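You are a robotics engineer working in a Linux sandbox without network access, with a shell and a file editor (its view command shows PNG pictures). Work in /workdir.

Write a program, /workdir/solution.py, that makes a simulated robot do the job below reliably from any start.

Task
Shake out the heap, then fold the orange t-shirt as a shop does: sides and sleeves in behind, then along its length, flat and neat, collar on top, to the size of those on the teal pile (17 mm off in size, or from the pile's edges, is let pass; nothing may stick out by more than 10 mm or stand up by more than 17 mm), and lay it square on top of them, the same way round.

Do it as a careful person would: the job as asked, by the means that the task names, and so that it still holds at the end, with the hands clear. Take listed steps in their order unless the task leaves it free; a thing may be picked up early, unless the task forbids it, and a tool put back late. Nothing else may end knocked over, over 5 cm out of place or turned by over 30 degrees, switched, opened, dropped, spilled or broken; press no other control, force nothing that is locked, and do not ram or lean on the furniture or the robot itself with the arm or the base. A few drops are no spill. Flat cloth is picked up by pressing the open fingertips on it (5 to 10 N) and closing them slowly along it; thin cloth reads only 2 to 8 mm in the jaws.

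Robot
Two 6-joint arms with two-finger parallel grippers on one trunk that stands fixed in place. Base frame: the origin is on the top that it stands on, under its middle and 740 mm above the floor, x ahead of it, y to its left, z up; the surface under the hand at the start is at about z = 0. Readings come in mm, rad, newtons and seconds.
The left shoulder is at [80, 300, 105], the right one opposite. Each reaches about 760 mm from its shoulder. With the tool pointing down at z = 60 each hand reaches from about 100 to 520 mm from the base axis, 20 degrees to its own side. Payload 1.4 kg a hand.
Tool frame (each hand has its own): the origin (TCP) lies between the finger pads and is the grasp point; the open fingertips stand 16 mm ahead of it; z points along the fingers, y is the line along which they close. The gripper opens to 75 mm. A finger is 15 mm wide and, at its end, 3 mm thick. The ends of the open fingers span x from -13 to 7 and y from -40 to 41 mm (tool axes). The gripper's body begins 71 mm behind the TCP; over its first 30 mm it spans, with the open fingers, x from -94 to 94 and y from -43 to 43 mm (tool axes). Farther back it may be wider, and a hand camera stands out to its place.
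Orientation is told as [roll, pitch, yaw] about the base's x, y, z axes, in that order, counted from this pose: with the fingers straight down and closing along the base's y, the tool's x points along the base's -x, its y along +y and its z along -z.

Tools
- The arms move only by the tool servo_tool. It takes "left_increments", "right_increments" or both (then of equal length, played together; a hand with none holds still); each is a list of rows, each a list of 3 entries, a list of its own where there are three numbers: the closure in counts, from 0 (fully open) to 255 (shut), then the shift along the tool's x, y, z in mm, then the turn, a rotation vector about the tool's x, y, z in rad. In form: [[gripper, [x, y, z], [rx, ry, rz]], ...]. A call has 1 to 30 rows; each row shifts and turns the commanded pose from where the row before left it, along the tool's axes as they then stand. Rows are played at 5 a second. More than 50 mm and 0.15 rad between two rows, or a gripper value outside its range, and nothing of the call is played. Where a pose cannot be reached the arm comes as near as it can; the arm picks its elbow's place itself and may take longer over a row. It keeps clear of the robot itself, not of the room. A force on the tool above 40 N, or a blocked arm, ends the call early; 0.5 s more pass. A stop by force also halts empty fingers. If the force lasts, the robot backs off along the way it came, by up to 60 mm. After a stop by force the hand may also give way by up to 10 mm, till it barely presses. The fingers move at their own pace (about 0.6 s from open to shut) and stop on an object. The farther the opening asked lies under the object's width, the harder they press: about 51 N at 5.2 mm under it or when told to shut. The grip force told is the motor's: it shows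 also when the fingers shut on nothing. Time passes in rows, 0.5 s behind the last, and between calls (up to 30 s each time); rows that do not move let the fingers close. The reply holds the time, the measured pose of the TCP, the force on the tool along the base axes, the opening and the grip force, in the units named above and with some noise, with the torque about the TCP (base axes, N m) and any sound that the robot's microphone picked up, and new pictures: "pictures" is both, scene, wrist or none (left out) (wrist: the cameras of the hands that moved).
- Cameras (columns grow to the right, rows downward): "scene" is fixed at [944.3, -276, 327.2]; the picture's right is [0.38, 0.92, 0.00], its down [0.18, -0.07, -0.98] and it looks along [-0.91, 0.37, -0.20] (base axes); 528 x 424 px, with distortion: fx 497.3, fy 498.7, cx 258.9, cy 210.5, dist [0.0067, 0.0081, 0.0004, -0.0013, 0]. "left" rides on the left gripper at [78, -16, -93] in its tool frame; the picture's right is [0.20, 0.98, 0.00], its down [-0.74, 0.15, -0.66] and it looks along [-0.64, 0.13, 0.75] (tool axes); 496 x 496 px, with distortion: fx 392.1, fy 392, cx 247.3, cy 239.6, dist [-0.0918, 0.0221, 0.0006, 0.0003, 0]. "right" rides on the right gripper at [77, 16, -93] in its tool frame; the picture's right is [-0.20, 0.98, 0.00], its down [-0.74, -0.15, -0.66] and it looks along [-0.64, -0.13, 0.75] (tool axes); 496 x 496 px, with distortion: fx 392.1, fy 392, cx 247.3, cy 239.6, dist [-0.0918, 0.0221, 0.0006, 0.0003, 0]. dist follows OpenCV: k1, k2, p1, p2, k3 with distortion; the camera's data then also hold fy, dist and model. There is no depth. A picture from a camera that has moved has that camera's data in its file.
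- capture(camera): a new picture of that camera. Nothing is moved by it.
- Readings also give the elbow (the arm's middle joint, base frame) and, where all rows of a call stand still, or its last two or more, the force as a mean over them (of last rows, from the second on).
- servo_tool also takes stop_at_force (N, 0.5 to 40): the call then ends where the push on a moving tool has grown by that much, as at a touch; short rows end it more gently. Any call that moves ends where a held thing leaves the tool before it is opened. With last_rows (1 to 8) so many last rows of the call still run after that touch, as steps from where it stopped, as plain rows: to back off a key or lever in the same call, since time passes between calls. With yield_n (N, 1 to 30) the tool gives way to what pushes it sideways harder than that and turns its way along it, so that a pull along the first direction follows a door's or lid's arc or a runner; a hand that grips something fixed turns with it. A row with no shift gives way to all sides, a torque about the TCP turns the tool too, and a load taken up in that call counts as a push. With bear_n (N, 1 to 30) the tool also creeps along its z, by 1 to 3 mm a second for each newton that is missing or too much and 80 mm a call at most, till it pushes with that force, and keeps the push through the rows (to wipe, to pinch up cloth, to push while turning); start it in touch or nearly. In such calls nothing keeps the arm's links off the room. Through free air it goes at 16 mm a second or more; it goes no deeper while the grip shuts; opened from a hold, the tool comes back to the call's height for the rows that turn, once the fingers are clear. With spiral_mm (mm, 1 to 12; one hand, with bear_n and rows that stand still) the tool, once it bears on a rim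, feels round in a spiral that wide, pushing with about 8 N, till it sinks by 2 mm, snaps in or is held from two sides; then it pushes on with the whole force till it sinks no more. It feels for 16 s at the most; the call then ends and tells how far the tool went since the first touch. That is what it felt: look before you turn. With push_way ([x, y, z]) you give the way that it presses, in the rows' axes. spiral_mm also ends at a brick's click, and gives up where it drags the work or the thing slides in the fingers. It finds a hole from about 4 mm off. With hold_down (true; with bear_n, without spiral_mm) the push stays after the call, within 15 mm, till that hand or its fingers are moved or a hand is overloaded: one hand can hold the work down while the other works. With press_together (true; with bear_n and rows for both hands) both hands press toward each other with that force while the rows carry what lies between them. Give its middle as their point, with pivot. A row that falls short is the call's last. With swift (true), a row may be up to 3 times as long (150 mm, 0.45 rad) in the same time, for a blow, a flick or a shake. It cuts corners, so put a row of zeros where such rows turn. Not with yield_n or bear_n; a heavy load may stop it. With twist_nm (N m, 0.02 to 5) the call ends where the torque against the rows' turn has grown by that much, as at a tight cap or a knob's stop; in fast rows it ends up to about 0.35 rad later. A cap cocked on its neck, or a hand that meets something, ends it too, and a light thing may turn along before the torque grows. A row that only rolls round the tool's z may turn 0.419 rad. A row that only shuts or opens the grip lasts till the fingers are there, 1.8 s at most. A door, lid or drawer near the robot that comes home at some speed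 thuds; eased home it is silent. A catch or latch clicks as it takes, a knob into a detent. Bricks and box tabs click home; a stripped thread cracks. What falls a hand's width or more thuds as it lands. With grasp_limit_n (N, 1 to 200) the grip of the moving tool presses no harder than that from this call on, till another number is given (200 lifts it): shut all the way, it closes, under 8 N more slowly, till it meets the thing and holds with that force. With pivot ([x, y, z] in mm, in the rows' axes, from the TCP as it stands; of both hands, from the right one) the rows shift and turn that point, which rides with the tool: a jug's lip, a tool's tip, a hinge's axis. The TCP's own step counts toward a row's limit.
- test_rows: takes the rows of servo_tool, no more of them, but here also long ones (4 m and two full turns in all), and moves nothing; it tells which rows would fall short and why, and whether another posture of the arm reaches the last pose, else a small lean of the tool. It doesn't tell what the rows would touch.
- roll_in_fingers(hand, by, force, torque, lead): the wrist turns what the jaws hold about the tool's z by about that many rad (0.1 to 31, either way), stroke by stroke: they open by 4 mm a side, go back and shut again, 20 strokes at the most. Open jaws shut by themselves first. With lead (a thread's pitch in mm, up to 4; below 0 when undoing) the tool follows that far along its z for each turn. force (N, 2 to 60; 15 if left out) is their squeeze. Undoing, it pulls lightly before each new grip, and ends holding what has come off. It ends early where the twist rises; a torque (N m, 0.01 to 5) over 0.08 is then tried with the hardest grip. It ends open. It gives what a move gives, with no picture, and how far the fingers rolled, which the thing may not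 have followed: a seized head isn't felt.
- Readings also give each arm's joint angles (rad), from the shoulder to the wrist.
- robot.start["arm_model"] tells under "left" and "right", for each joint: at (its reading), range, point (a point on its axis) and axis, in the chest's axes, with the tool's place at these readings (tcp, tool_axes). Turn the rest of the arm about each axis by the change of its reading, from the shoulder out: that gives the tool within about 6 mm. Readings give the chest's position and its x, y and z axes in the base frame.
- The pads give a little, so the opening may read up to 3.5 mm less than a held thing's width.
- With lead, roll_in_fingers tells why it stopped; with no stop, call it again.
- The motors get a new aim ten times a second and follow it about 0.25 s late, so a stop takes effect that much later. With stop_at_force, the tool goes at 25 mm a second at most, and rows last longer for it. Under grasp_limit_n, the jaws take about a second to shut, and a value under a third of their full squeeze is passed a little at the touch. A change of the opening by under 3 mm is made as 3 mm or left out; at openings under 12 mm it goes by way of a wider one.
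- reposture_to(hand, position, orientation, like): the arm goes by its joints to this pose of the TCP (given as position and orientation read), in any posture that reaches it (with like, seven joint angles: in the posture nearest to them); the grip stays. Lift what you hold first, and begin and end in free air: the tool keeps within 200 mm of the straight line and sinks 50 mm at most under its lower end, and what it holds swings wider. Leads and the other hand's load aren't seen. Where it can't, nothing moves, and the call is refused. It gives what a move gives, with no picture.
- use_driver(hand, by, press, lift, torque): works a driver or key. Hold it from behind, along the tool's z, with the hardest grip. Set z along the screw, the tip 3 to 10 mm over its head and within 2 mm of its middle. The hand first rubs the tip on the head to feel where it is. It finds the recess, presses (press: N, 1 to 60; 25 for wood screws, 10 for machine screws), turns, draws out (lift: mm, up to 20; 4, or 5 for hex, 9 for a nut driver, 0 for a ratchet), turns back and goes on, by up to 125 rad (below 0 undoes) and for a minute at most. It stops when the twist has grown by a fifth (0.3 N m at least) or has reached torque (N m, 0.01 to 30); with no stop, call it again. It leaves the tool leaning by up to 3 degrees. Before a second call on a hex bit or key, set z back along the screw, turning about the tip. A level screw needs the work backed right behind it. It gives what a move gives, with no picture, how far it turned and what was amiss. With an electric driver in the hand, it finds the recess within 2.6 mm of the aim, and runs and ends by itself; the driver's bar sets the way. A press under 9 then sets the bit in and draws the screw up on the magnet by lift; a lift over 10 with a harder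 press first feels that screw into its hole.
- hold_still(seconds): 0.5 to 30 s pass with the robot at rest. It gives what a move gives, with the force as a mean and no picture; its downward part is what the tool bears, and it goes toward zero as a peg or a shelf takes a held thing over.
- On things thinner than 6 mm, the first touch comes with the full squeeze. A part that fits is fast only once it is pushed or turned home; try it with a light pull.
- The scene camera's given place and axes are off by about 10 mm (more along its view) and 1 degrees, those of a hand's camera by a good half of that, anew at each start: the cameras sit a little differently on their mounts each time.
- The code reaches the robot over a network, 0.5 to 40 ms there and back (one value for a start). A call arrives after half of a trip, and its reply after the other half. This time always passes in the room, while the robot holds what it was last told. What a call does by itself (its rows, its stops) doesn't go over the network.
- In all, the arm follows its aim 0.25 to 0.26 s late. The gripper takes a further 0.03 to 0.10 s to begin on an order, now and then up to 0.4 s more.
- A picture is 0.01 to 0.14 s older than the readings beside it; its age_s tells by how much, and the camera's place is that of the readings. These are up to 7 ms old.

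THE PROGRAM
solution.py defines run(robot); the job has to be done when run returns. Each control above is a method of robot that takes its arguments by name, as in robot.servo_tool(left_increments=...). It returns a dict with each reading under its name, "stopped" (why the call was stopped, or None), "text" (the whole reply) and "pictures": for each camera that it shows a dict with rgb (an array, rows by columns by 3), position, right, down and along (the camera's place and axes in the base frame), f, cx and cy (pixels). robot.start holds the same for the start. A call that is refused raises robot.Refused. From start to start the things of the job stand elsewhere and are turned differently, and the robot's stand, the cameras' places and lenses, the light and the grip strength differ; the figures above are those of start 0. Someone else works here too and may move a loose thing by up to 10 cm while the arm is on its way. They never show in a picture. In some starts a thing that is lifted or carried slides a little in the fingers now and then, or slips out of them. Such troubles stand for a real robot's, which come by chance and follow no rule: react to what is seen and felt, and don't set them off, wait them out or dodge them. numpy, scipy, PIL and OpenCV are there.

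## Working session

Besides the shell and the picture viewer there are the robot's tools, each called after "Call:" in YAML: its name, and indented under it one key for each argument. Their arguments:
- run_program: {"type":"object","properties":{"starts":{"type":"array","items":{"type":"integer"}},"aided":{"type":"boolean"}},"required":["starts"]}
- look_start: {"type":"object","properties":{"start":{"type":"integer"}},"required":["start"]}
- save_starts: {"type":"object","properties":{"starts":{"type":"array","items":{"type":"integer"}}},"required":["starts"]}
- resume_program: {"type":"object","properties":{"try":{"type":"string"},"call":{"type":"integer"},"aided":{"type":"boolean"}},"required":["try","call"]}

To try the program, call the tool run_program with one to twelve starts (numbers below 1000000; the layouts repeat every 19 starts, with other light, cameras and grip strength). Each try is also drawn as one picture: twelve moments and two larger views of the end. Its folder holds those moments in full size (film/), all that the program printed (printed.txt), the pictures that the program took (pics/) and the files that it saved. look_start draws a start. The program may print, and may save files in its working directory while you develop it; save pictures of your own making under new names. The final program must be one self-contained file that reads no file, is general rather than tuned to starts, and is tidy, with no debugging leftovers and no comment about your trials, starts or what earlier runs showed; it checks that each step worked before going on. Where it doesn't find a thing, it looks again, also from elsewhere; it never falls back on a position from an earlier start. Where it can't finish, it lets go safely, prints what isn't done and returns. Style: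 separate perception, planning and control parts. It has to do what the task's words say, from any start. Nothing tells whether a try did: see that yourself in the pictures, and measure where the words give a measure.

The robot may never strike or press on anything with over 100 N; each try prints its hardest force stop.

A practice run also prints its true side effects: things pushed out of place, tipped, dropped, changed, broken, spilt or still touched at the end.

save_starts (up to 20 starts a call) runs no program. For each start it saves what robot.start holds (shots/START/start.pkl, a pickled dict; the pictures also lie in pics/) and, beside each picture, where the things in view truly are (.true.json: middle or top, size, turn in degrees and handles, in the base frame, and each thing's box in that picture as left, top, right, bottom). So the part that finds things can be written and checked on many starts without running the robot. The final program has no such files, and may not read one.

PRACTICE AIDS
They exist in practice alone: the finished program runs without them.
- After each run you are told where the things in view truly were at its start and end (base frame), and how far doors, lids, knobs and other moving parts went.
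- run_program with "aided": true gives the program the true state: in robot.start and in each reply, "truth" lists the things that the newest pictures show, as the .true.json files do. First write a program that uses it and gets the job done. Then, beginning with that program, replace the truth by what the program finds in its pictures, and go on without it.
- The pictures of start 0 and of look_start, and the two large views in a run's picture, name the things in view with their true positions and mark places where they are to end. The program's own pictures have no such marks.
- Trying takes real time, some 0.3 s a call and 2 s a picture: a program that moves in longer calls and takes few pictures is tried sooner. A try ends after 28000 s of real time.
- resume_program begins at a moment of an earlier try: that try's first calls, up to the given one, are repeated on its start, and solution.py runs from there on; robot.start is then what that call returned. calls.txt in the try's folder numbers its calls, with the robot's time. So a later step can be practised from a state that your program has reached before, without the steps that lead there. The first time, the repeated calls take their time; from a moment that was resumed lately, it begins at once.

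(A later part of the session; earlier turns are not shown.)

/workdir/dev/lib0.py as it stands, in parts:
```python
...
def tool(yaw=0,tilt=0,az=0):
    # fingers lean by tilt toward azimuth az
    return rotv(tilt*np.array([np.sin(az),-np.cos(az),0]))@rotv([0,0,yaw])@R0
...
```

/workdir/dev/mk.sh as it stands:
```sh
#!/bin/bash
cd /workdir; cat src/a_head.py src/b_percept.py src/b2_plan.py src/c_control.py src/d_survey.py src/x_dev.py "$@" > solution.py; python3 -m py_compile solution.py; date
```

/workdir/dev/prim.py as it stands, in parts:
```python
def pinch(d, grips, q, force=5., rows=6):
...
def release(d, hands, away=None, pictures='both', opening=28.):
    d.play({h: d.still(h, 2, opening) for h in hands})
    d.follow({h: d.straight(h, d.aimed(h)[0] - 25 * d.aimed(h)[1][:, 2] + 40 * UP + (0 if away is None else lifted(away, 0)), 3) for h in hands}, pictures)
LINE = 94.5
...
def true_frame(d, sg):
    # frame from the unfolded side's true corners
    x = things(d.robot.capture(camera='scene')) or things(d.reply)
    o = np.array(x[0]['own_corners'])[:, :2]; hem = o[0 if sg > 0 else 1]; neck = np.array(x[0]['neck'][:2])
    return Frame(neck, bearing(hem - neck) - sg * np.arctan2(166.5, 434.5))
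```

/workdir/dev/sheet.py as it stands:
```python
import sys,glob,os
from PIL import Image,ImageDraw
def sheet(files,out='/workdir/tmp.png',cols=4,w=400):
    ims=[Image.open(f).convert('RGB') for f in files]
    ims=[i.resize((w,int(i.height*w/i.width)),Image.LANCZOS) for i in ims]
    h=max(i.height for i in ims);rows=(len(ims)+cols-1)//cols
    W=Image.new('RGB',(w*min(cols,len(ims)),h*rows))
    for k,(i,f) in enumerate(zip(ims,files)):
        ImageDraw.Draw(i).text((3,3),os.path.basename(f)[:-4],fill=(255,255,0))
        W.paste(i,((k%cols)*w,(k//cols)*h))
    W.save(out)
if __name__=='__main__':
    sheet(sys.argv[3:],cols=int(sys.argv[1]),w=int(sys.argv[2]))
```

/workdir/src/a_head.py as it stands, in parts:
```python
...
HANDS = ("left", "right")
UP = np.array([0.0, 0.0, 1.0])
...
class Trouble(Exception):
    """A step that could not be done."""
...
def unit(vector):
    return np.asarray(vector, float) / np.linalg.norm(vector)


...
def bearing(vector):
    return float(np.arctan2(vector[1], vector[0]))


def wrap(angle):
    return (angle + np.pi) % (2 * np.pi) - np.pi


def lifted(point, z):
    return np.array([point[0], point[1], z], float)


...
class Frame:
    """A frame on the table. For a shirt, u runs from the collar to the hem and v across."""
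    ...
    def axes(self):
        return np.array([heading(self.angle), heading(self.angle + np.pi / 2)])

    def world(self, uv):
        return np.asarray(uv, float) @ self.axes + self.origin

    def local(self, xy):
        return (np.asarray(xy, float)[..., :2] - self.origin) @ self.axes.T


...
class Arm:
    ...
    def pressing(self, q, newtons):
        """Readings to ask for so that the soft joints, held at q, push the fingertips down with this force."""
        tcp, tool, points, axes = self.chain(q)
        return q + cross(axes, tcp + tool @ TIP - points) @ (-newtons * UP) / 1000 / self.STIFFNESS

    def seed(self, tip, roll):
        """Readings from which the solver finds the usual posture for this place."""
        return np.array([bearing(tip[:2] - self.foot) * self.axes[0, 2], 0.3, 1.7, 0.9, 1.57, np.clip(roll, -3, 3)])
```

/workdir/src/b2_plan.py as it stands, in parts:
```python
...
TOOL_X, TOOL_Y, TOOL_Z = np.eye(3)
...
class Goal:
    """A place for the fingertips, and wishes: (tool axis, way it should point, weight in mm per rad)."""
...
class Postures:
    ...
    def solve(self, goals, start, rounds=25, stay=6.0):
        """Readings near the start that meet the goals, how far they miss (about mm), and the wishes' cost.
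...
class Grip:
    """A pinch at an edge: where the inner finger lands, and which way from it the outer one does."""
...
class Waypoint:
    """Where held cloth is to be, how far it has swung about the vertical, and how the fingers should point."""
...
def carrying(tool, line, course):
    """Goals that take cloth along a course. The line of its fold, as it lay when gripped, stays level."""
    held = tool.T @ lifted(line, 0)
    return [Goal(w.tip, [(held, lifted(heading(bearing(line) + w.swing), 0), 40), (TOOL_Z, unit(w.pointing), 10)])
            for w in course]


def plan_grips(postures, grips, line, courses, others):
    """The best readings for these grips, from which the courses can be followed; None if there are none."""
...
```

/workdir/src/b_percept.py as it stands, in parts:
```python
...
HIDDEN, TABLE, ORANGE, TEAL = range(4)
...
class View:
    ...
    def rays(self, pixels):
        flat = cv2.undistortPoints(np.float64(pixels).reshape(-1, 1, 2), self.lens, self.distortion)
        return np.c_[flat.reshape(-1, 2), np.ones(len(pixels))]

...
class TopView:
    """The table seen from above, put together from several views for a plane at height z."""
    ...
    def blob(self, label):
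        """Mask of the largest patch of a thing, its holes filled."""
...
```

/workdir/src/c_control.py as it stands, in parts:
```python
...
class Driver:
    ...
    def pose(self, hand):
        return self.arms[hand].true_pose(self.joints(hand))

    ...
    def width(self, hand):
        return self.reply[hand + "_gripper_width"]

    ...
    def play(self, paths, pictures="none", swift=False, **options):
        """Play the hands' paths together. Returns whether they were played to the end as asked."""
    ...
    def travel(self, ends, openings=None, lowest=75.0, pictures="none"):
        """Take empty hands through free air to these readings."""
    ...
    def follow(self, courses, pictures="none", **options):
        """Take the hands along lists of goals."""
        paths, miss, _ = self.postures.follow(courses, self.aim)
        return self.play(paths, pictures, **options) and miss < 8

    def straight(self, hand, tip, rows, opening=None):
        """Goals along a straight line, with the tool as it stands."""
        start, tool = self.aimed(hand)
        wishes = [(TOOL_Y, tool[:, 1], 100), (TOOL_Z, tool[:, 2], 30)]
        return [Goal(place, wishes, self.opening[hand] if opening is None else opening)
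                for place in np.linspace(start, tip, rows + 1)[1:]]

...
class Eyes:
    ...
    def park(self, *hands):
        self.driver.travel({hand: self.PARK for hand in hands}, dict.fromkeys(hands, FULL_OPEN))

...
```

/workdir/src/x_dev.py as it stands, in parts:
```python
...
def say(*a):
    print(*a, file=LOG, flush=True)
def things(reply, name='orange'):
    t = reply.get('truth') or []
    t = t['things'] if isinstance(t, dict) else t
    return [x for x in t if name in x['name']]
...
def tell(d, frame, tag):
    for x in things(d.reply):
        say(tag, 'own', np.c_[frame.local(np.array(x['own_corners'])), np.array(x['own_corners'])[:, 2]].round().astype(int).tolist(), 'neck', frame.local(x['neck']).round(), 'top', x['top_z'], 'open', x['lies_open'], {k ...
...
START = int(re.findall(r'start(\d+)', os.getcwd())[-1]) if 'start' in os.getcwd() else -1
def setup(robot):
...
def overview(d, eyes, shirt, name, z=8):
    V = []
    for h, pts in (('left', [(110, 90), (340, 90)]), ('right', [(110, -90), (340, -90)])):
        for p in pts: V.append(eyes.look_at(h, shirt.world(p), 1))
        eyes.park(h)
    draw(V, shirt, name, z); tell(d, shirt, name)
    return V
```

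View /workdir/tmp.png

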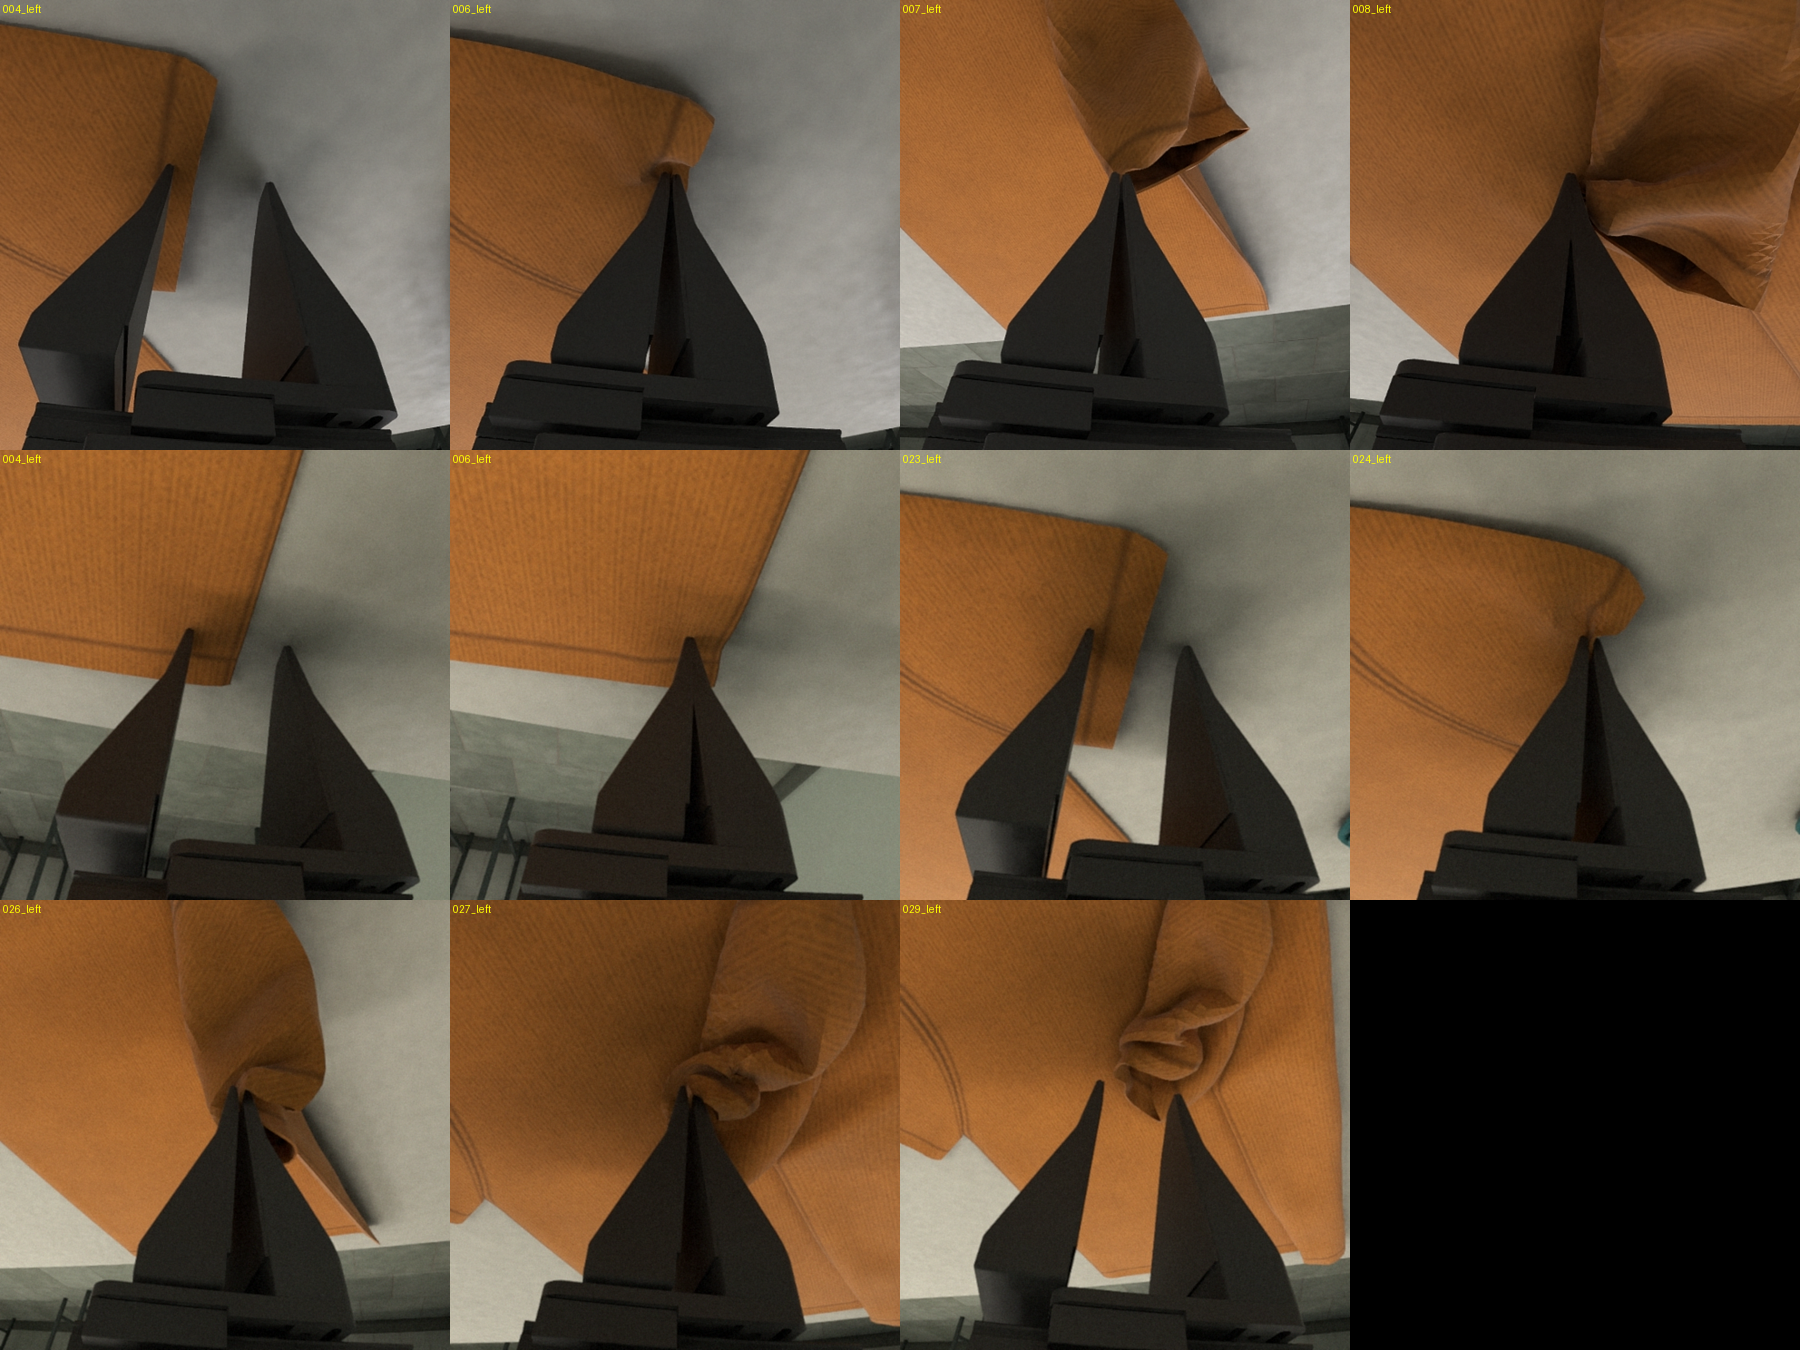

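```bash
cd /workdir; cat > dev/e7.py <<'E'
def fit_frame(d):
    x = things(d.robot.capture(camera='scene')) or things(d.reply)
    P = np.vstack([np.array(x[0]['own_corners'])[:, :2], x[0]['neck'][:2]]); Q = np.array([[434.5, 166.5], [434.5, -166.5], [88, -254], [88, 254], [0, 0]])
    a, b = P - P.mean(0), Q - Q.mean(0); ang = np.arctan2((b[:, 0] * a[:, 1] - b[:, 1] * a[:, 0]).sum(), (a * b).sum())
    f = Frame(np.zeros(2), ang); return Frame(P.mean(0) - f.world(Q.mean(0)), ang), P
# name: (outer start, outer end before closing, outer end, opening, roll0, roll1, force)
VAR = {'A': (14, 14, -22, 36, .12, .12, 6), 'B': (10, 10, -35, 45, .1, .1, 6), 'C': (10, 10, -50, 60, .07, .07, 6), 'D': (10, 10, -35, 45, 0, 0, 6),
       'E': (-5, -5, -50, 45, 0, 0, 9), 'F': (10, -25, -25, 22, .8, .8, 4), 'G': (10, -10, -30, 30, .5, .5, 4), 'H': (12, 12, -28, 40, .3, .3, 6)}
def grab(d, h, edge, out, v, name):
    s0, s1, s2, w, r0, r1, force = VAR[v]; P = d.postures; arm = d.arms[h]; o3 = lifted(out, 0)
    def goal(s, width, roll, z, sign, zw=20):
        y = o3 * np.cos(roll) - UP * np.sin(roll)
        return Goal(lifted(edge + s * out, z) - y * width / 2, [(TOOL_Y, sign * y, 200), (TOOL_Z, -UP * np.cos(roll) - o3 * np.sin(roll), zw)], width)
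    best = None
    for sign in (1, -1):
        roll = wrap(bearing(sign * out) - np.pi / 2 - bearing(edge - arm.foot)) * arm.axes[5, 2]
        q, miss, cost = P.solve({h: goal(s0, w, r0, 2, sign)}, {**d.aim, h: arm.seed(edge, roll)}, stay=1.)
        if best is None or 10 * miss + cost < best[0]: best = 10 * miss + cost, sign, q
    c, sign, q = best
    if c > 30: say(name, 'skip', c); return
    q, _, _ = P.solve({h: goal(s0, w, r0, 55, sign)}, q)
    d.travel({h: q[h]}, {h: w})
    d.follow({h: [goal(s0, w, r0, z, sign) for z in (35, 14)]})
    steps = [(s0, w, r0)] * 3 + ([(s, w, r0) for s in np.linspace(s0, s1, 6)[1:]] if s1 != s0 else []) + [(s1 + t * (s2 - s1), w * (1 - t), r0 + t * (r1 - r0)) for t in np.r_[np.linspace(0, 1, 8)[1:], 1]]
    paths, miss, _ = P.follow({h: [goal(*s, 1, sign) for s in steps]}, d.aim)
    d.play({h: paths[h][:1] + [(arm.pressing(x, force), k) for x, k in paths[h][1:]]})
    w0, F = d.width(h), d.reply[h + '_wrist_force'][2]; tip, tool = d.pose(h)
    d.follow({h: d.straight(h, lifted(tip, 45), 3)}, 'wrist')
    im = d.reply['pictures'][h]['rgb'].copy(); cv2.putText(im, f'{name} {v} w{w0}>{d.width(h)}', (5, 480), 0, 0.9, (255, 255, 0), 2); cv2.imwrite(f'g_{v}_{name}.png', im[..., ::-1])
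    w1 = d.width(h)
    d.follow({h: d.straight(h, lifted(edge - 0.4 * abs(s2) * out * (r0 < .4) + s2 * out * (r0 >= .4), 6), 3)})
    release(d, [h], away=30 * out, pictures='none')
    return w0, w1, F, round(tip[2], 1), round(float(sign * tool[2, 1]), 2)
def run(robot):
    d, eyes, shirt = setup(robot)
    k0 = [2, 5, 6, 1, 12, 14, 21, 24].index(START)
    n = np.array([.54, .84])
    spots = [('cuff', [141, 233], n), ('s250', [250, 166.5], [0, 1]), ('s400', [400, 166.5], [0, 1]), ('s325', [325, 166.5], [0, 1])]
    for i, (nm, e, n) in enumerate(spots):
        for sg in (1, -1):
            v = 'ABCDEFGH'[(k0 + 2 * i + (sg < 0)) % 8]; h = HANDS[sg < 0]
            f, P0 = fit_frame(d)
            r = grab(d, h, f.world(np.array(e) * [1, sg]), (np.array(n) * [1, sg]) @ f.axes, v, f'{nm}{h[0]}{START}')
            if r: say('RESULT', v, nm, h, START, r, 'moved', np.abs(fit_frame(d)[1] - P0).max())
            eyes.park(h)
E
dev/mk.sh dev/prim.py dev/e7.py
```

```text
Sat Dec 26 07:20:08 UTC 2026
```

Call:
run_program:
  starts: [2,5,6,1,12,14,21,24]
  aided: true

```text
start 2: the program ran to its end; ended at 102 s after 81 calls; force stops 1, the hardest at 40 N; side effects: none; picture: runs/011_start2/film.png
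truly, at the start (base frame, mm): orange t-shirt middle [288.0, -26.0, 2.0], its own corners (two of the hem, then the upper outer ends) [[514.0, 147.0, 2.0], [524.0, -186.0, 2.0], [181.0, -282.0, 3.0], [166.0, 223.0, 3.0]], the middle of its top edge [85.0, -32.0, 2.0], 100% lying open; folded teal t-shirt middle [337.0, 416.0, 31.0], turned 76.0 degrees; folded teal t-shirt middle [328.0, 416.0, 10.0], turned 73.0 degrees
truly, at the end (base frame, mm): orange t-shirt middle [296.0, -13.0, 3.0], its own corners (two of the hem, then the upper outer ends) [[505.0, 148.0, 2.0], [540.0, -147.0, 0.0], [212.0, -270.0, 3.0], [188.0, 214.0, 1.0]], the middle of its top edge [94.0, -31.0, 2.0], 97% lying open; folded teal t-shirt middle [337.0, 416.0, 31.0], turned 76.0 degrees; folded teal t-shirt middle [328.0, 416.0, 10.0], turned 73.0 degrees

start 5: the program ran to its end; ended at 97 s after 81 calls; force stops 2, the hardest at 40 N; side effects: none; picture: runs/011_start5/film.png
truly, at the start (base frame, mm): orange t-shirt middle [277.0, 8.0, 2.0], its own corners (two of the hem, then the upper outer ends) [[502.0, 183.0, 2.0], [514.0, -150.0, 2.0], [171.0, -249.0, 3.0], [153.0, 256.0, 3.0]], the middle of its top edge [74.0, 0.0, 2.0], 100% lying open; folded teal t-shirt middle [352.0, 366.0, 31.0], turned 92.0 degrees; folded teal t-shirt middle [342.0, 361.0, 10.0], turned 90.0 degrees
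truly, at the end (base frame, mm): orange t-shirt middle [285.0, -5.0, 3.0], its own corners (two of the hem, then the upper outer ends) [[510.0, 160.0, 7.0], [508.0, -170.0, 2.0], [207.0, -239.0, 1.0], [171.0, 240.0, 2.0]], the middle of its top edge [82.0, -12.0, 2.0], 100% lying open; folded teal t-shirt middle [352.0, 366.0, 31.0], turned 92.0 degrees; folded teal t-shirt middle [342.0, 361.0, 10.0], turned 90.0 degrees

start 6: the program ran to its end; ended at 98 s after 81 calls; force stops 2, the hardest at 40 N; side effects: none; picture: runs/011_start6/film.png
truly, at the start (base frame, mm): orange t-shirt middle [297.0, -73.0, 2.0], its own corners (two of the hem, then the upper outer ends) [[528.0, 94.0, 2.0], [529.0, -239.0, 2.0], [183.0, -326.0, 3.0], [181.0, 179.0, 3.0]], the middle of its top edge [94.0, -74.0, 2.0], 100% lying open; folded teal t-shirt middle [396.0, 424.0, 31.0], turned 89.0 degrees; folded teal t-shirt middle [386.0, 422.0, 10.0], turned 87.0 degrees
truly, at the end (base frame, mm): orange t-shirt middle [303.0, -55.0, 3.0], its own corners (two of the hem, then the upper outer ends) [[525.0, 106.0, 8.0], [518.0, -219.0, 5.0], [201.0, -302.0, 1.0], [214.0, 182.0, 1.0]], the middle of its top edge [102.0, -55.0, 2.0], 99% lying open; folded teal t-shirt middle [396.0, 424.0, 31.0], turned 89.0 degrees; folded teal t-shirt middle [386.0, 422.0, 10.0], turned 87.0 degrees

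start 1: the program ran to its end; ended at 97 s after 81 calls; force stops 2, the hardest at 40 N; side effects: none; picture: runs/011_start1/film.png
truly, at the start (base frame, mm): orange t-shirt middle [302.0, -85.0, 2.0], its own corners (two of the hem, then the upper outer ends) [[525.0, 92.0, 2.0], [541.0, -241.0, 2.0], [199.0, -343.0, 3.0], [175.0, 161.0, 3.0]], the middle of its top edge [99.0, -95.0, 2.0], 100% lying open; folded teal t-shirt middle [360.0, 358.0, 31.0], turned 72.0 degrees; folded teal t-shirt middle [350.0, 356.0, 10.0], turned 69.0 degrees
truly, at the end (base frame, mm): orange t-shirt middle [312.0, -96.0, 3.0], its own corners (two of the hem, then the upper outer ends) [[534.0, 71.0, 6.0], [532.0, -257.0, 2.0], [216.0, -341.0, 6.0], [199.0, 151.0, 5.0]], the middle of its top edge [110.0, -100.0, 2.0], 100% lying open; folded teal t-shirt middle [360.0, 358.0, 31.0], turned 72.0 degrees; folded teal t-shirt middle [350.0, 356.0, 10.0], turned 69.0 degrees

start 12: the program ran to its end; ended at 98 s after 81 calls; force stops 3, the hardest at 40 N; side effects: none; picture: runs/011_start12/film.png
truly, at the start (base frame, mm): orange t-shirt middle [294.0, -8.0, 2.0], its own corners (two of the hem, then the upper outer ends) [[543.0, 131.0, 2.0], [505.0, -200.0, 2.0], [152.0, -246.0, 3.0], [208.0, 255.0, 3.0]], the middle of its top edge [92.0, 14.0, 2.0], 100% lying open; folded teal t-shirt middle [400.0, 511.0, 31.0], turned 73.0 degrees; folded teal t-shirt middle [390.0, 510.0, 10.0], turned 71.0 degrees
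truly, at the end (base frame, mm): orange t-shirt middle [325.0, 14.0, 3.0], its own corners (two of the hem, then the upper outer ends) [[554.0, 119.0, 2.0], [506.0, -187.0, 2.0], [166.0, -206.0, 3.0], [282.0, 270.0, 5.0]], the middle of its top edge [127.0, 58.0, 2.0], 99% lying open; folded teal t-shirt middle [400.0, 511.0, 31.0], turned 73.0 degrees; folded teal t-shirt middle [390.0, 510.0, 10.0], turned 71.0 degrees

start 14: the program ran to its end; ended at 101 s after 81 calls; force stops 3, the hardest at 40 N; side effects: none; picture: runs/011_start14/film.png
truly, at the start (base frame, mm): orange t-shirt middle [334.0, -156.0, 2.0], its own corners (two of the hem, then the upper outer ends) [[558.0, 21.0, 2.0], [573.0, -312.0, 2.0], [231.0, -414.0, 3.0], [208.0, 91.0, 3.0]], the middle of its top edge [131.0, -165.0, 2.0], 100% lying open; folded teal t-shirt middle [386.0, 287.0, 31.0], turned 98.0 degrees; folded teal t-shirt middle [375.0, 277.0, 10.0], turned 95.0 degrees
truly, at the end (base frame, mm): orange t-shirt middle [366.0, -155.0, 4.0], its own corners (two of the hem, then the upper outer ends) [[584.0, 9.0, 1.0], [575.0, -285.0, 2.0], [291.0, -395.0, 3.0], [247.0, 89.0, 4.0]], the middle of its top edge [164.0, -165.0, 2.0], 97% lying open; folded teal t-shirt middle [386.0, 287.0, 31.0], turned 98.0 degrees; folded teal t-shirt middle [375.0, 277.0, 10.0], turned 95.0 degrees

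start 21: the program ran to its end; ended at 159 s after 107 calls; force stops 3, the hardest at 40 N; side effects: none; picture: runs/011_start21/film.png
truly, at the start (base frame, mm): orange t-shirt middle [288.0, -26.0, 2.0], its own corners (two of the hem, then the upper outer ends) [[514.0, 147.0, 2.0], [524.0, -186.0, 2.0], [181.0, -282.0, 3.0], [166.0, 223.0, 3.0]], the middle of its top edge [85.0, -32.0, 2.0], 100% lying open; folded teal t-shirt middle [337.0, 416.0, 31.0], turned 76.0 degrees; folded teal t-shirt middle [328.0, 416.0, 10.0], turned 73.0 degrees
truly, at the end (base frame, mm): orange t-shirt middle [303.0, -9.0, 3.0], its own corners (two of the hem, then the upper outer ends) [[489.0, 176.0, 2.0], [541.0, -147.0, -1.0], [215.0, -267.0, 3.0], [190.0, 226.0, 5.0]], the middle of its top edge [102.0, -25.0, 2.0], 98% lying open; folded teal t-shirt middle [337.0, 416.0, 31.0], turned 76.0 degrees; folded teal t-shirt middle [328.0, 416.0, 10.0], turned 73.0 degrees

start 24: the program ran to its end; ended at 164 s after 107 calls; force stops 0; side effects: none; picture: runs/011_start24/film.png
truly, at the start (base frame, mm): orange t-shirt middle [277.0, 8.0, 2.0], its own corners (two of the hem, then the upper outer ends) [[502.0, 183.0, 2.0], [514.0, -150.0, 2.0], [171.0, -249.0, 3.0], [153.0, 256.0, 3.0]], the middle of its top edge [74.0, 0.0, 2.0], 100% lying open; folded teal t-shirt middle [352.0, 366.0, 31.0], turned 92.0 degrees; folded teal t-shirt middle [342.0, 361.0, 10.0], turned 90.0 degrees
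truly, at the end (base frame, mm): orange t-shirt middle [291.0, 5.0, 3.0], its own corners (two of the hem, then the upper outer ends) [[508.0, 177.0, 2.0], [522.0, -143.0, 11.0], [198.0, -246.0, 2.0], [171.0, 250.0, 4.0]], the middle of its top edge [89.0, -4.0, 2.0], 100% lying open; folded teal t-shirt middle [352.0, 366.0, 31.0], turned 92.0 degrees; folded teal t-shirt middle [342.0, 361.0, 10.0], turned 90.0 degrees
```

```bash
cd /workdir; grep -h "RESULT\|skip" runs/011_*/log.txt | sed 's/np.float64//g' | sort; grep -h FAIL runs/011_*/log.txt | cut -c1-230 | head -30; python3 dev/sheet.py 8 230 $(for v in A B C D E F G H; do ls runs/011_*/g_${v}_*.png | sort -t_ -k4; done)
```

```text
RESULT A cuff left 2 (2.0, 2.0, 11.1, (4.6), -0.09) moved 5.0
RESULT A cuff right 24 (1.9, 1.9, 7.5, (3.3), -0.09) moved 5.0
RESULT A s250 left 21 (2.1, 1.9, 6.6, (2.4), -0.11) moved 15.0
RESULT A s250 right 14 (1.3, 1.0, 7.5, (0.5), -0.1) moved 5.0
RESULT A s325 left 6 (35.8, 2.0, 1.4, (2.1), -0.11) moved 29.0
RESULT A s325 right 5 (2.7, 2.5, 6.2, (1.4), -0.11) moved 13.0
RESULT A s400 left 12 (2.6, 2.4, 6.0, (2.0), -0.12) moved 28.0
RESULT A s400 right 1 (36.0, 0.0, 0.4, (9.4), -0.12) moved 18.0
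RESULT B cuff left 5 (2.9, 3.1, 8.5, (3.7), -0.08) moved 11.0
RESULT B cuff right 2 (3.4, 3.4, 11.8, (5.3), -0.07) moved 10.0
RESULT B s250 left 24 (3.0, 3.0, 6.4, (2.4), -0.09) moved 22.0
RESULT B s250 right 21 (5.0, 4.8, 8.0, (1.7), -0.08) moved 14.0
RESULT B s325 left 1 (2.4, 2.0, 6.3, (0.9), -0.08) moved 14.0
RESULT B s325 right 6 (3.1, 3.1, 8.1, (3.2), -0.1) moved 17.0
RESULT B s400 left 14 (2.0, 2.0, -0.4, (-10.8), -0.05) moved 23.0
RESULT B s400 right 12 (4.1, 2.7, 5.7, (-1.8), -0.07) moved 29.0
RESULT C cuff left 6 (3.4, 3.4, 7.5, (2.1), -0.04) moved 28.0
RESULT C cuff right 5 (4.0, 4.0, 9.9, (2.8), -0.05) moved 21.0
RESULT C s250 left 2 (3.4, 3.4, 7.5, (3.0), -0.05) moved 22.0
RESULT C s250 right 24 (2.9, 2.9, 4.2, (1.0), -0.05) moved 20.0
RESULT C s325 left 12 (3.1, 3.1, 3.4, (1.9), -0.05) moved 22.0
RESULT C s325 right 1 (3.1, 3.1, 10.1, (3.3), -0.05) moved 21.0
RESULT C s400 left 21 (60.0, 2.2, 0.6, (1.1), -0.07) moved 20.0
RESULT C s400 right 14 (3.3, 3.3, 6.1, (4.2), -0.05) moved 25.0
RESULT D cuff left 1 (3.4, 3.4, 9.3, (3.4), 0.02) moved 19.0
RESULT D cuff right 6 (4.5, 4.5, 11.0, (6.2), 0.02) moved 21.0
RESULT D s250 left 5 (2.9, 2.9, 6.1, (1.4), 0.01) moved 19.0
RESULT D s250 right 2 (2.0, 2.0, 6.1, (3.1), 0.01) moved 8.0
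RESULT D s325 left 14 (44.9, 2.0, 1.0, (10.3), -0.08) moved 26.0
RESULT D s325 right 12 (2.2, 2.0, 4.9, (0.5), 0.02) moved 17.0
RESULT D s400 left 24 (3.2, 3.2, 4.4, (-0.2), 0.01) moved 20.0
RESULT D s400 right 21 (0.0, 0.0, 9.5, (0.3), 0.01) moved 11.0
RESULT E cuff left 12 (3.2, 3.2, 8.6, (2.9), 0.04) moved 29.0
RESULT E cuff right 1 (3.4, 3.4, 11.6, (5.8), 0.05) moved 28.0
RESULT E s250 left 6 (3.1, 3.1, 9.2, (1.1), 0.04) moved 29.0
RESULT E s250 right 5 (2.9, 2.9, 8.8, (1.6), 0.02) moved 27.0
RESULT E s325 left 21 (3.0, 3.0, 8.3, (0.8), 0.03) moved 37.0
RESULT E s325 right 14 (3.3, 3.3, 3.6, (0.4), 0.02) moved 32.0
RESULT E s400 left 2 (3.1, 3.1, 7.7, (1.4), 0.03) moved 31.0
RESULT E s400 right 24 (3.0, 3.0, 8.9, (1.3), 0.02) moved 14.0
RESULT F cuff left 14 (1.7, 1.7, 3.6, (-1.6), -0.69) moved 1.0
RESULT F cuff right 12 (1.4, 1.4, 6.0, (6.8), -0.7) moved 3.0
RESULT F s250 left 1 (2.0, 2.0, 4.5, (4.4), -0.71) moved 12.0
RESULT F s250 right 6 (15.7, 0.0, 0.5, (11.2), -0.66) moved 4.0
RESULT F s325 left 24 (0.0, 0.0, 3.8, (1.9), -0.7) moved 6.0
RESULT F s325 right 21 (19.0, 0.0, 0.8, (8.9), -0.68) moved 6.0
RESULT F s400 left 5 (19.1, 0.0, -0.5, (7.5), -0.68) moved 1.0
RESULT F s400 right 2 (16.0, 0.0, 0.3, (6.0), -0.68) moved 4.0
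RESULT G cuff left 21 (8.5, 1.9, 0.0, (5.9), -0.39) moved 11.0
RESULT G cuff right 14 (25.1, 1.3, 1.4, (7.9), -0.42) moved 3.0
RESULT G s250 left 12 (25.8, 0.0, 1.2, (7.7), -0.43) moved 3.0
RESULT G s250 right 1 (8.5, 0.0, 0.2, (6.2), -0.4) moved 4.0
RESULT G s325 left 2 (1.4, 0.0, 4.5, (2.3), -0.44) moved 9.0
RESULT G s325 right 24 (0.0, 0.0, 4.6, (0.2), -0.44) moved 6.0
RESULT G s400 left 6 (2.0, 2.0, 4.6, (1.6), -0.46) moved 33.0
RESULT G s400 right 5 (0.0, 0.0, 4.6, (1.2), -0.46) moved 3.0
RESULT H cuff left 24 (1.5, 1.4, 13.7, (5.6), -0.26) moved 7.0
RESULT H cuff right 21 (1.6, 1.4, 10.3, (3.6), -0.25) moved 7.0
RESULT H s250 left 14 (0.0, 0.0, 6.9, (-2.8), -0.23) moved 0.0
RESULT H s250 right 12 (39.8, 0.0, 1.6, (9.0), -0.3) moved 0.0
RESULT H s325 left 5 (0.0, 0.0, 0.9, (0.1), -0.22) moved 0.0
RESULT H s325 right 2 (0.0, 0.0, 9.0, (-0.2), -0.23) moved 0.0
RESULT H s400 left 1 (0.0, 0.0, 5.7, (0.2), -0.26) moved 2.0
RESULT H s400 right 6 (0.0, 0.0, 7.4, (3.5), -0.25) moved 0.0
  [35] grab<run           t=44.2 real=136 r aim[ 368.  -244.7    6.2] off[0. 0. 0.] z[  0  40 -91] F[-0.3 -0.6  0.2] w=8.5 FAIL stopped in row 14 (right hand): the force on the tool passed its limit at 40 N (the readings are from 
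  [55] grab<run           t=66.1 real=177 r aim[ 513.5 -236.5    9.4] off[0. 0. 0.] z[  8  13 -99] F[-0.6 -0.6  0.4] w=36.0 FAIL stopped in row 3 (right hand): the force on the tool passed its limit at 40 N (the readings are from 
  [25] grab<run           t=31.8 real=87 l aim[372.4 159.2   7.7] off[0. 0. 0.] z[ -7 -43 -90] F[-0.1 -0.2  1.2] w=25.8 FAIL stopped in row 10 (left hand): the force on the tool passed its limit at 40 N (the readings are from afte
  [35] grab<run           t=41.9 real=106 r aim[ 314.7 -154.4    9. ] off[0. 0. 0.] z[  4  30 -95] F[ 0.5 -0.9  1.6] w=39.8 FAIL stopped in row 3 (right hand): the force on the tool passed its limit at 40 N (the readings are from 
  [44] follow<grab        t=50.9 real=120 l aim[568.5 112.2  37.1] off[0. 0. 0.] z[ 23 -19 -95] F[-5.8  2.4 15.8] w=35.9 FAIL stopped in row 2 (left hand): the force on the tool passed its limit at 40 N (the readings are from afte
  [15] grab<run           t=21.2 real=43 r aim[ 281.6 -389.5    7.9] off[0. 0. 0.] z[-24  34 -91] F[-0.4 -0.1  1.4] w=25.1 FAIL stopped in row 9 (right hand): the force on the tool passed its limit at 40 N (the readings are from a
  [45] grab<run           t=58.2 real=149 l aim[503.3  -4.1 -10.8] off[0. 0. 0.] z[ 25  -4 -97] F[-0.3  1.1 -0.4] w=2.0 FAIL stopped in row 11 (left hand): the force on the tool passed its limit at 40 N (the readings are from afte
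  [65] grab<run           t=82.3 real=223 l aim[497.5 -14.1  10.3] off[0. 0. 0.] z[ 26  -7 -96] F[ 0.1 -0.4  1. ] w=44.9 FAIL stopped in row 4 (left hand): the force on the tool passed its limit at 40 N (the readings are from afte
  [55] grab<run           t=69.7 real=229 r aim[ 512.1 -159.4    6. ] off[0. 0. 0.] z[ -5  68 -73] F[-0.9 -0.2  0.3] w=16.0 FAIL stopped in row 10 (right hand): the force on the tool passed its limit at 40 N (the readings are from
  [31] grab<run           t=71.5 real=74 l aim[221.  199.3   5.9] off[0. 0. 0.] z[-22 -32 -92] F[0.7 0.4 0. ] w=8.5 FAIL stopped in row 13 (left hand): the force on the tool passed its limit at 40 N (the readings are from after th
  [71] grab<run           t=117.0 real=223 l aim[485.5 124.6   1.1] off[0. 0. 0.] z[  -1   -7 -100] F[ 0.3 -0.8  0.6] w=60.0 FAIL stopped in row 3 (left hand): the force on the tool passed its limit at 40 N (the readings are from 
  [101] grab<run           t=152.5 real=322 r aim[ 442.4 -162.     8.9] off[0. 0. 0.] z[ -6  67 -74] F[ 0.4 -0.5  0.8] w=19.0 FAIL stopped in row 10 (right hand): the force on the tool passed its limit at 40 N (the readings are fr
  [45] grab<run           t=54.2 real=160 l aim[475.6 172.    7.5] off[0. 0. 0.] z[  5 -68 -74] F[-0.4 -0.7 -0.5] w=19.1 FAIL stopped in row 10 (left hand): the force on the tool passed its limit at 40 N (the readings are from aft
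  [65] grab<run           t=79.1 real=211 l aim[402.1 177.    0.1] off[0. 0. 0.] z[  2 -22 -97] F[ 0.2 -0.1  0.9] w=0.0 FAIL stopped in row 10 (left hand): the force on the tool passed its limit at 40 N (the readings are from afte
  [35] grab<run           t=43.2 real=133 r aim[ 356.9 -208.7   11.2] off[0. 0. 0.] z[  1  66 -75] F[-0.9  0.   0.5] w=15.7 FAIL stopped in row 11 (right hand): the force on the tool passed its limit at 40 N (the readings are from
  [65] grab<run           t=79.8 real=213 l aim[426.4 102.2   2.1] off[0. 0. 0.] z[ -1 -11 -99] F[-0.3 -0.2  1.4] w=35.8 FAIL stopped in row 3 (left hand): the force on the tool passed its limit at 40 N (the readings are from afte
```

View /workdir/tmp.png

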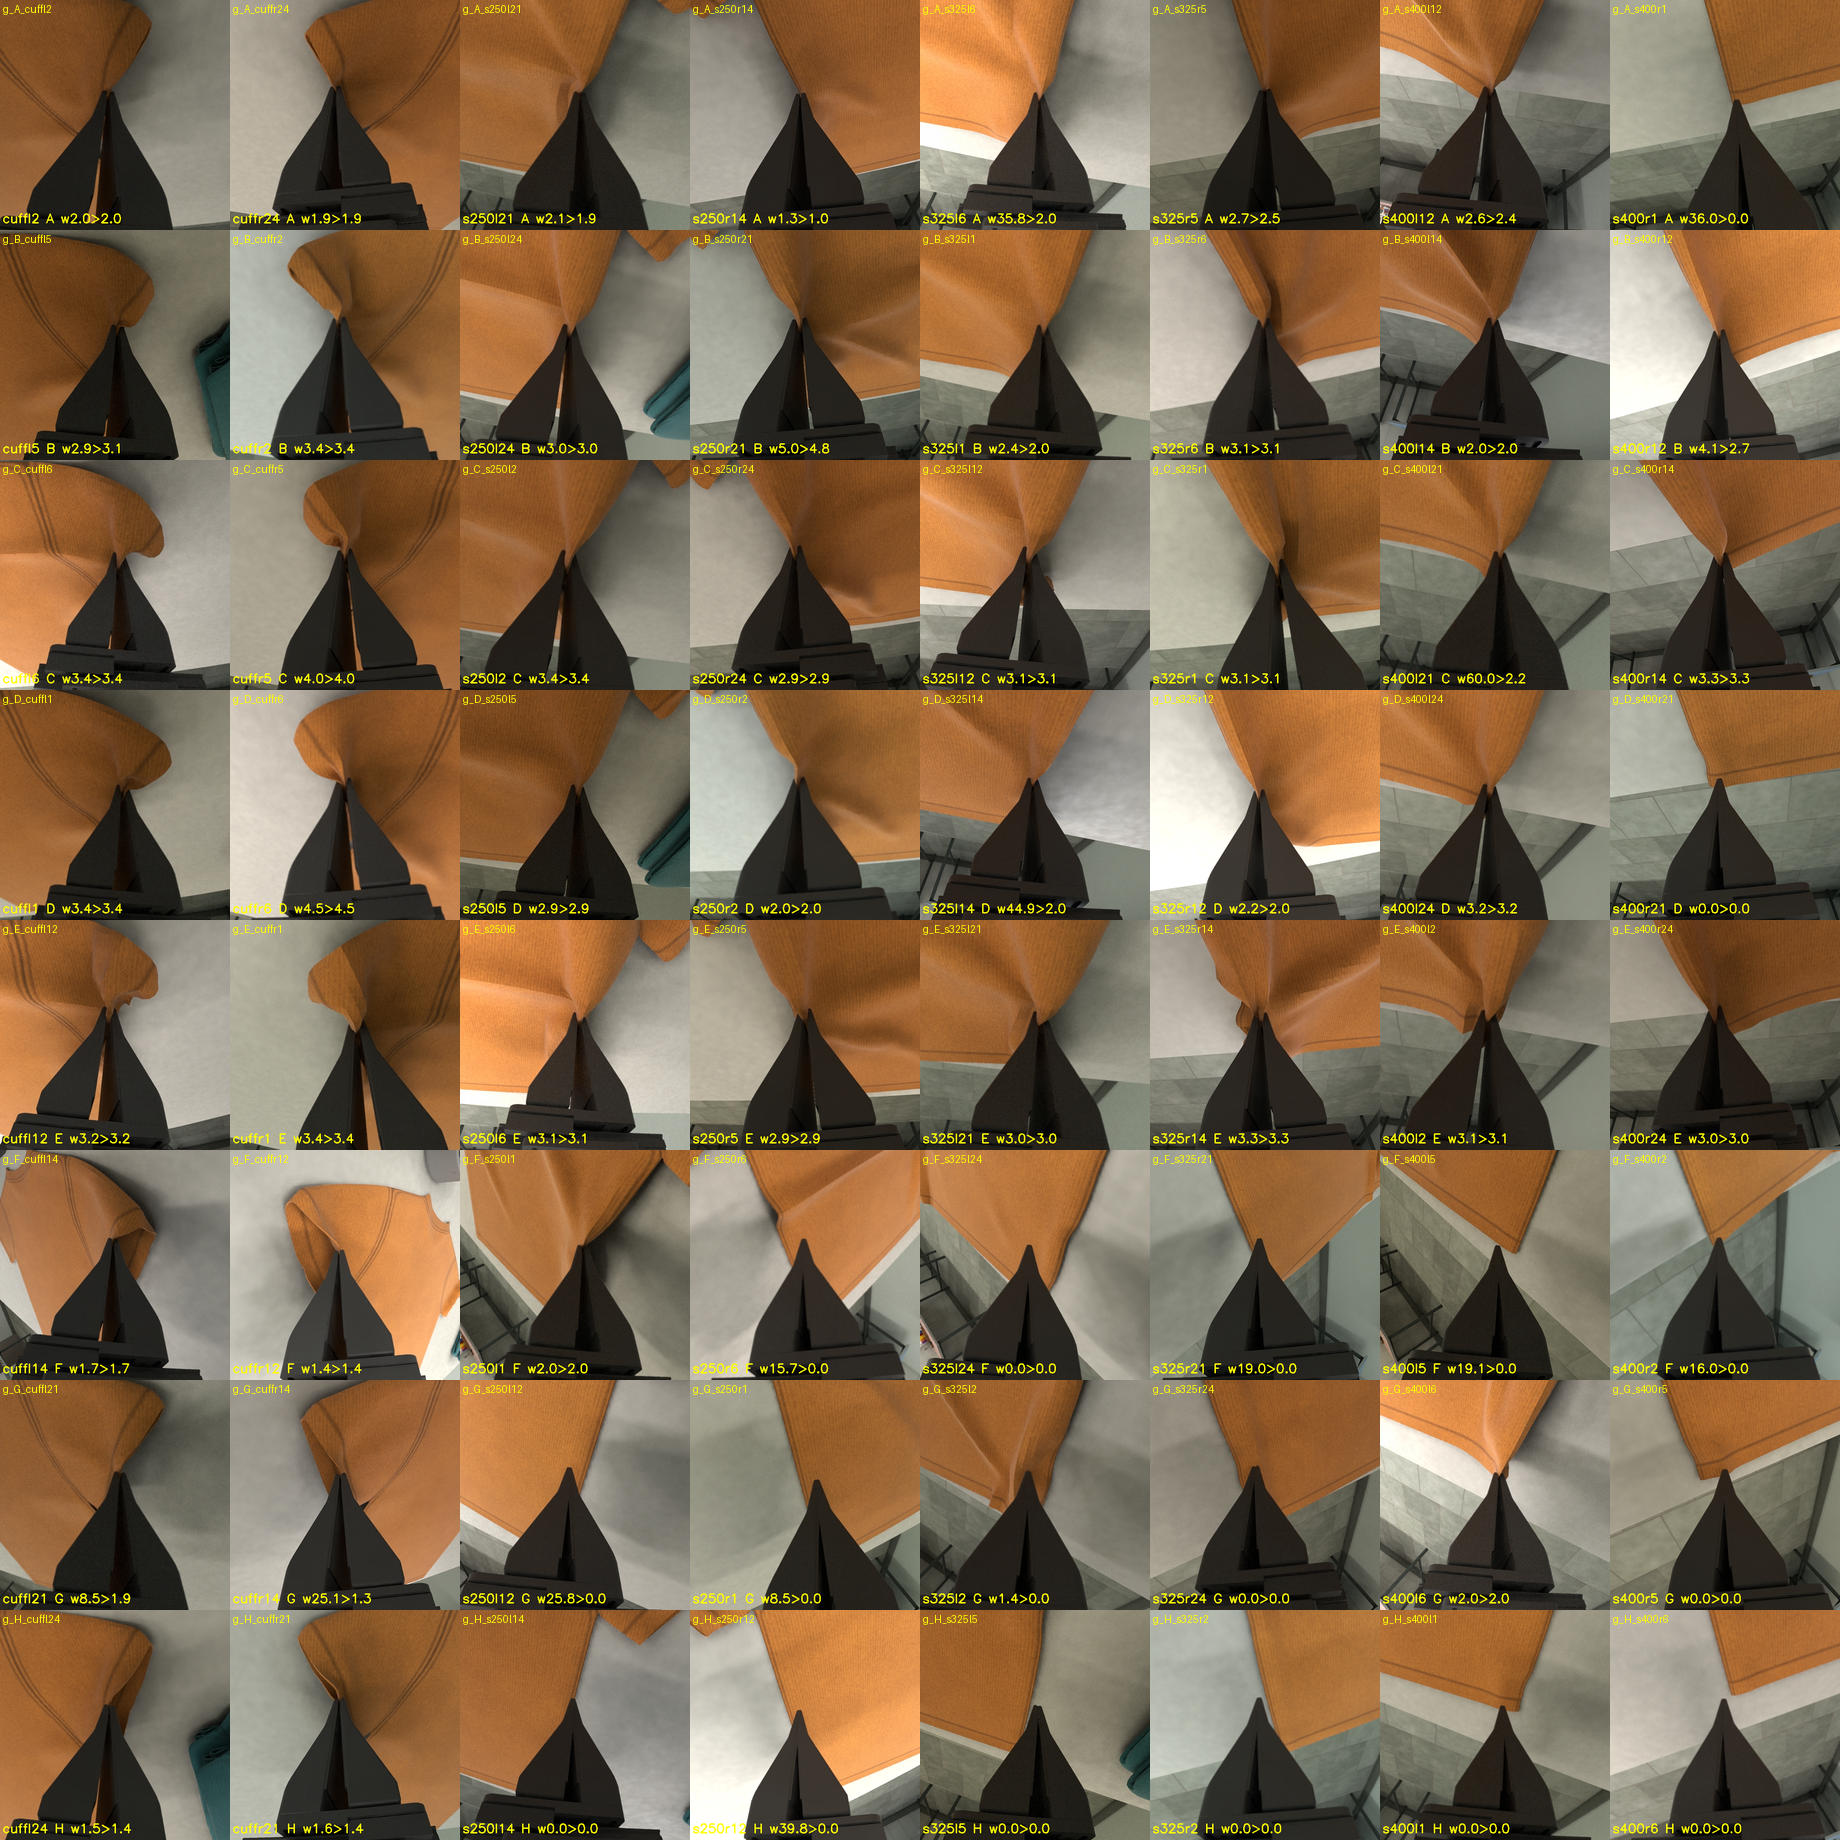

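```bash
cd /workdir; cat > dev/e8.py <<'E'
def widths(V, frame, z=8, us=(20, 60, 120, 200, 280, 350, 420)):
    t = TopView(V, frame, (-60, 500), (-300, 300), z, 2.0); b = t.blob(ORANGE)
    return [(int(t.v[b[int((u + 60) / 2)]].min()), int(t.v[b[int((u + 60) / 2)]].max())) if b[int((u + 60) / 2)].any() else None for u in us]
def side1(d, eyes, shirt, sg, h, name, g, n, span, H, bulge, du, excess=10, z1=16, point=0., force=7., drag=0.):
    g, n = np.array(g, float) * [1, sg], unit(n) * [1, sg]
    grips = {h: Grip(shirt.world(g), n @ shirt.axes, span)}
    def course(frame, uv, k):
        dd = abs(uv[1]) - LINE; out = []
        for s in np.linspace(0, 1, k + 1)[1:]:
            t = np.pi * s; a = (1 - np.cos(t)) / 2
            out.append(Waypoint(lifted(frame.world([uv[0] + bulge * np.sin(t) + du * a * a, sg * (abs(uv[1]) - a * (2 * dd - excess))]), 4 + (z1 - 4) * s + H * np.sin(t)), 0., lifted(point * s * sg * frame.axes[1], -1)))
        return out
    cost, q = plan_grips(d.postures, grips, shirt.axes[0], {h: course(shirt, g, 5)}, d.aim)
    say(name, 'plan cost', cost)
    if q is None: raise Trouble('no plan')
    landed, shift = pinch(d, grips, q, force=force); tell(d, shirt, name + ' pinched'); w = d.width(h)
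    C = carrying(d.pose(h)[1], shirt.axes[0], course(Frame(shirt.origin + shift[h], shirt.angle), shirt.local(landed[h]), 16))
    d.follow({h: C[:8]}, 'wrist'); tell(d, shirt, name + ' top')
    d.follow({h: C[8:]}, 'wrist'); tell(d, shirt, name + ' over'); w = (w, d.width(h))
    release(d, [h], pictures='wrist')
    eyes.park(h)
    f = true_frame(d, -sg) if sg > 0 else shirt
    V = overview(d, eyes, f, name)
    x = things(d.reply)[0]; txt = f'g{g} s{span} H{H} b{bulge} du{du}'
    say('RESULT', START, name, txt, w, [k[sg > 0] for k in widths(V, f)], 'hem', f.local(x['own_corners'][int(sg < 0)]).round(), 'top', x['top_z'])
    im = cv2.imread(name + '.png'); cv2.putText(im, txt + f" top{x['top_z']}", (5, 550), 0, 0.7, (255, 0, 0), 2); cv2.imwrite(name + '.png', im)
    return f
E
cat > dev/e8r.py <<'E'
def run(robot):
    d, eyes, shirt = setup(robot)
    Z1, Z2, C1, C2 = ((118, 170), (.2, .98), 40), ((140, 172), (.3, .95), 34), ((118, 198), (.54, .84), 36), ((97, 210), (.54, .84), 36)
    plan = {2: [(Z1, 45, 35, -10), (Z1, 75, 0, -10)], 5: [(Z2, 45, 35, -10), (Z2, 45, 0, -30)], 12: [(C1, 45, 35, -25), (C1, 80, 30, -25)], 21: [(C2, 45, 35, -25), (C2, 45, 0, -25)],
            24: [(Z1, 30, 0, -25), (Z1, 60, 35, -30)], 4: [(Z2, 70, 30, -15), (Z2, 30, 40, -15)], 13: [(C1, 45, 0, -25), (Z1, 45, 50, -20)], 17: [(C1, 30, 40, -35), (C1, 60, 45, -10)]}[START]
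    for sg, (G, H, b, du) in zip((1, -1), plan):
        shirt = side1(d, eyes, shirt, sg, HANDS[sg < 0], 'm%d' % (1 + (sg < 0)), *G, H, b, du)
E
dev/mk.sh dev/prim.py dev/e8.py dev/e8r.py
```

```text
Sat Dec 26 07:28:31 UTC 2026
```

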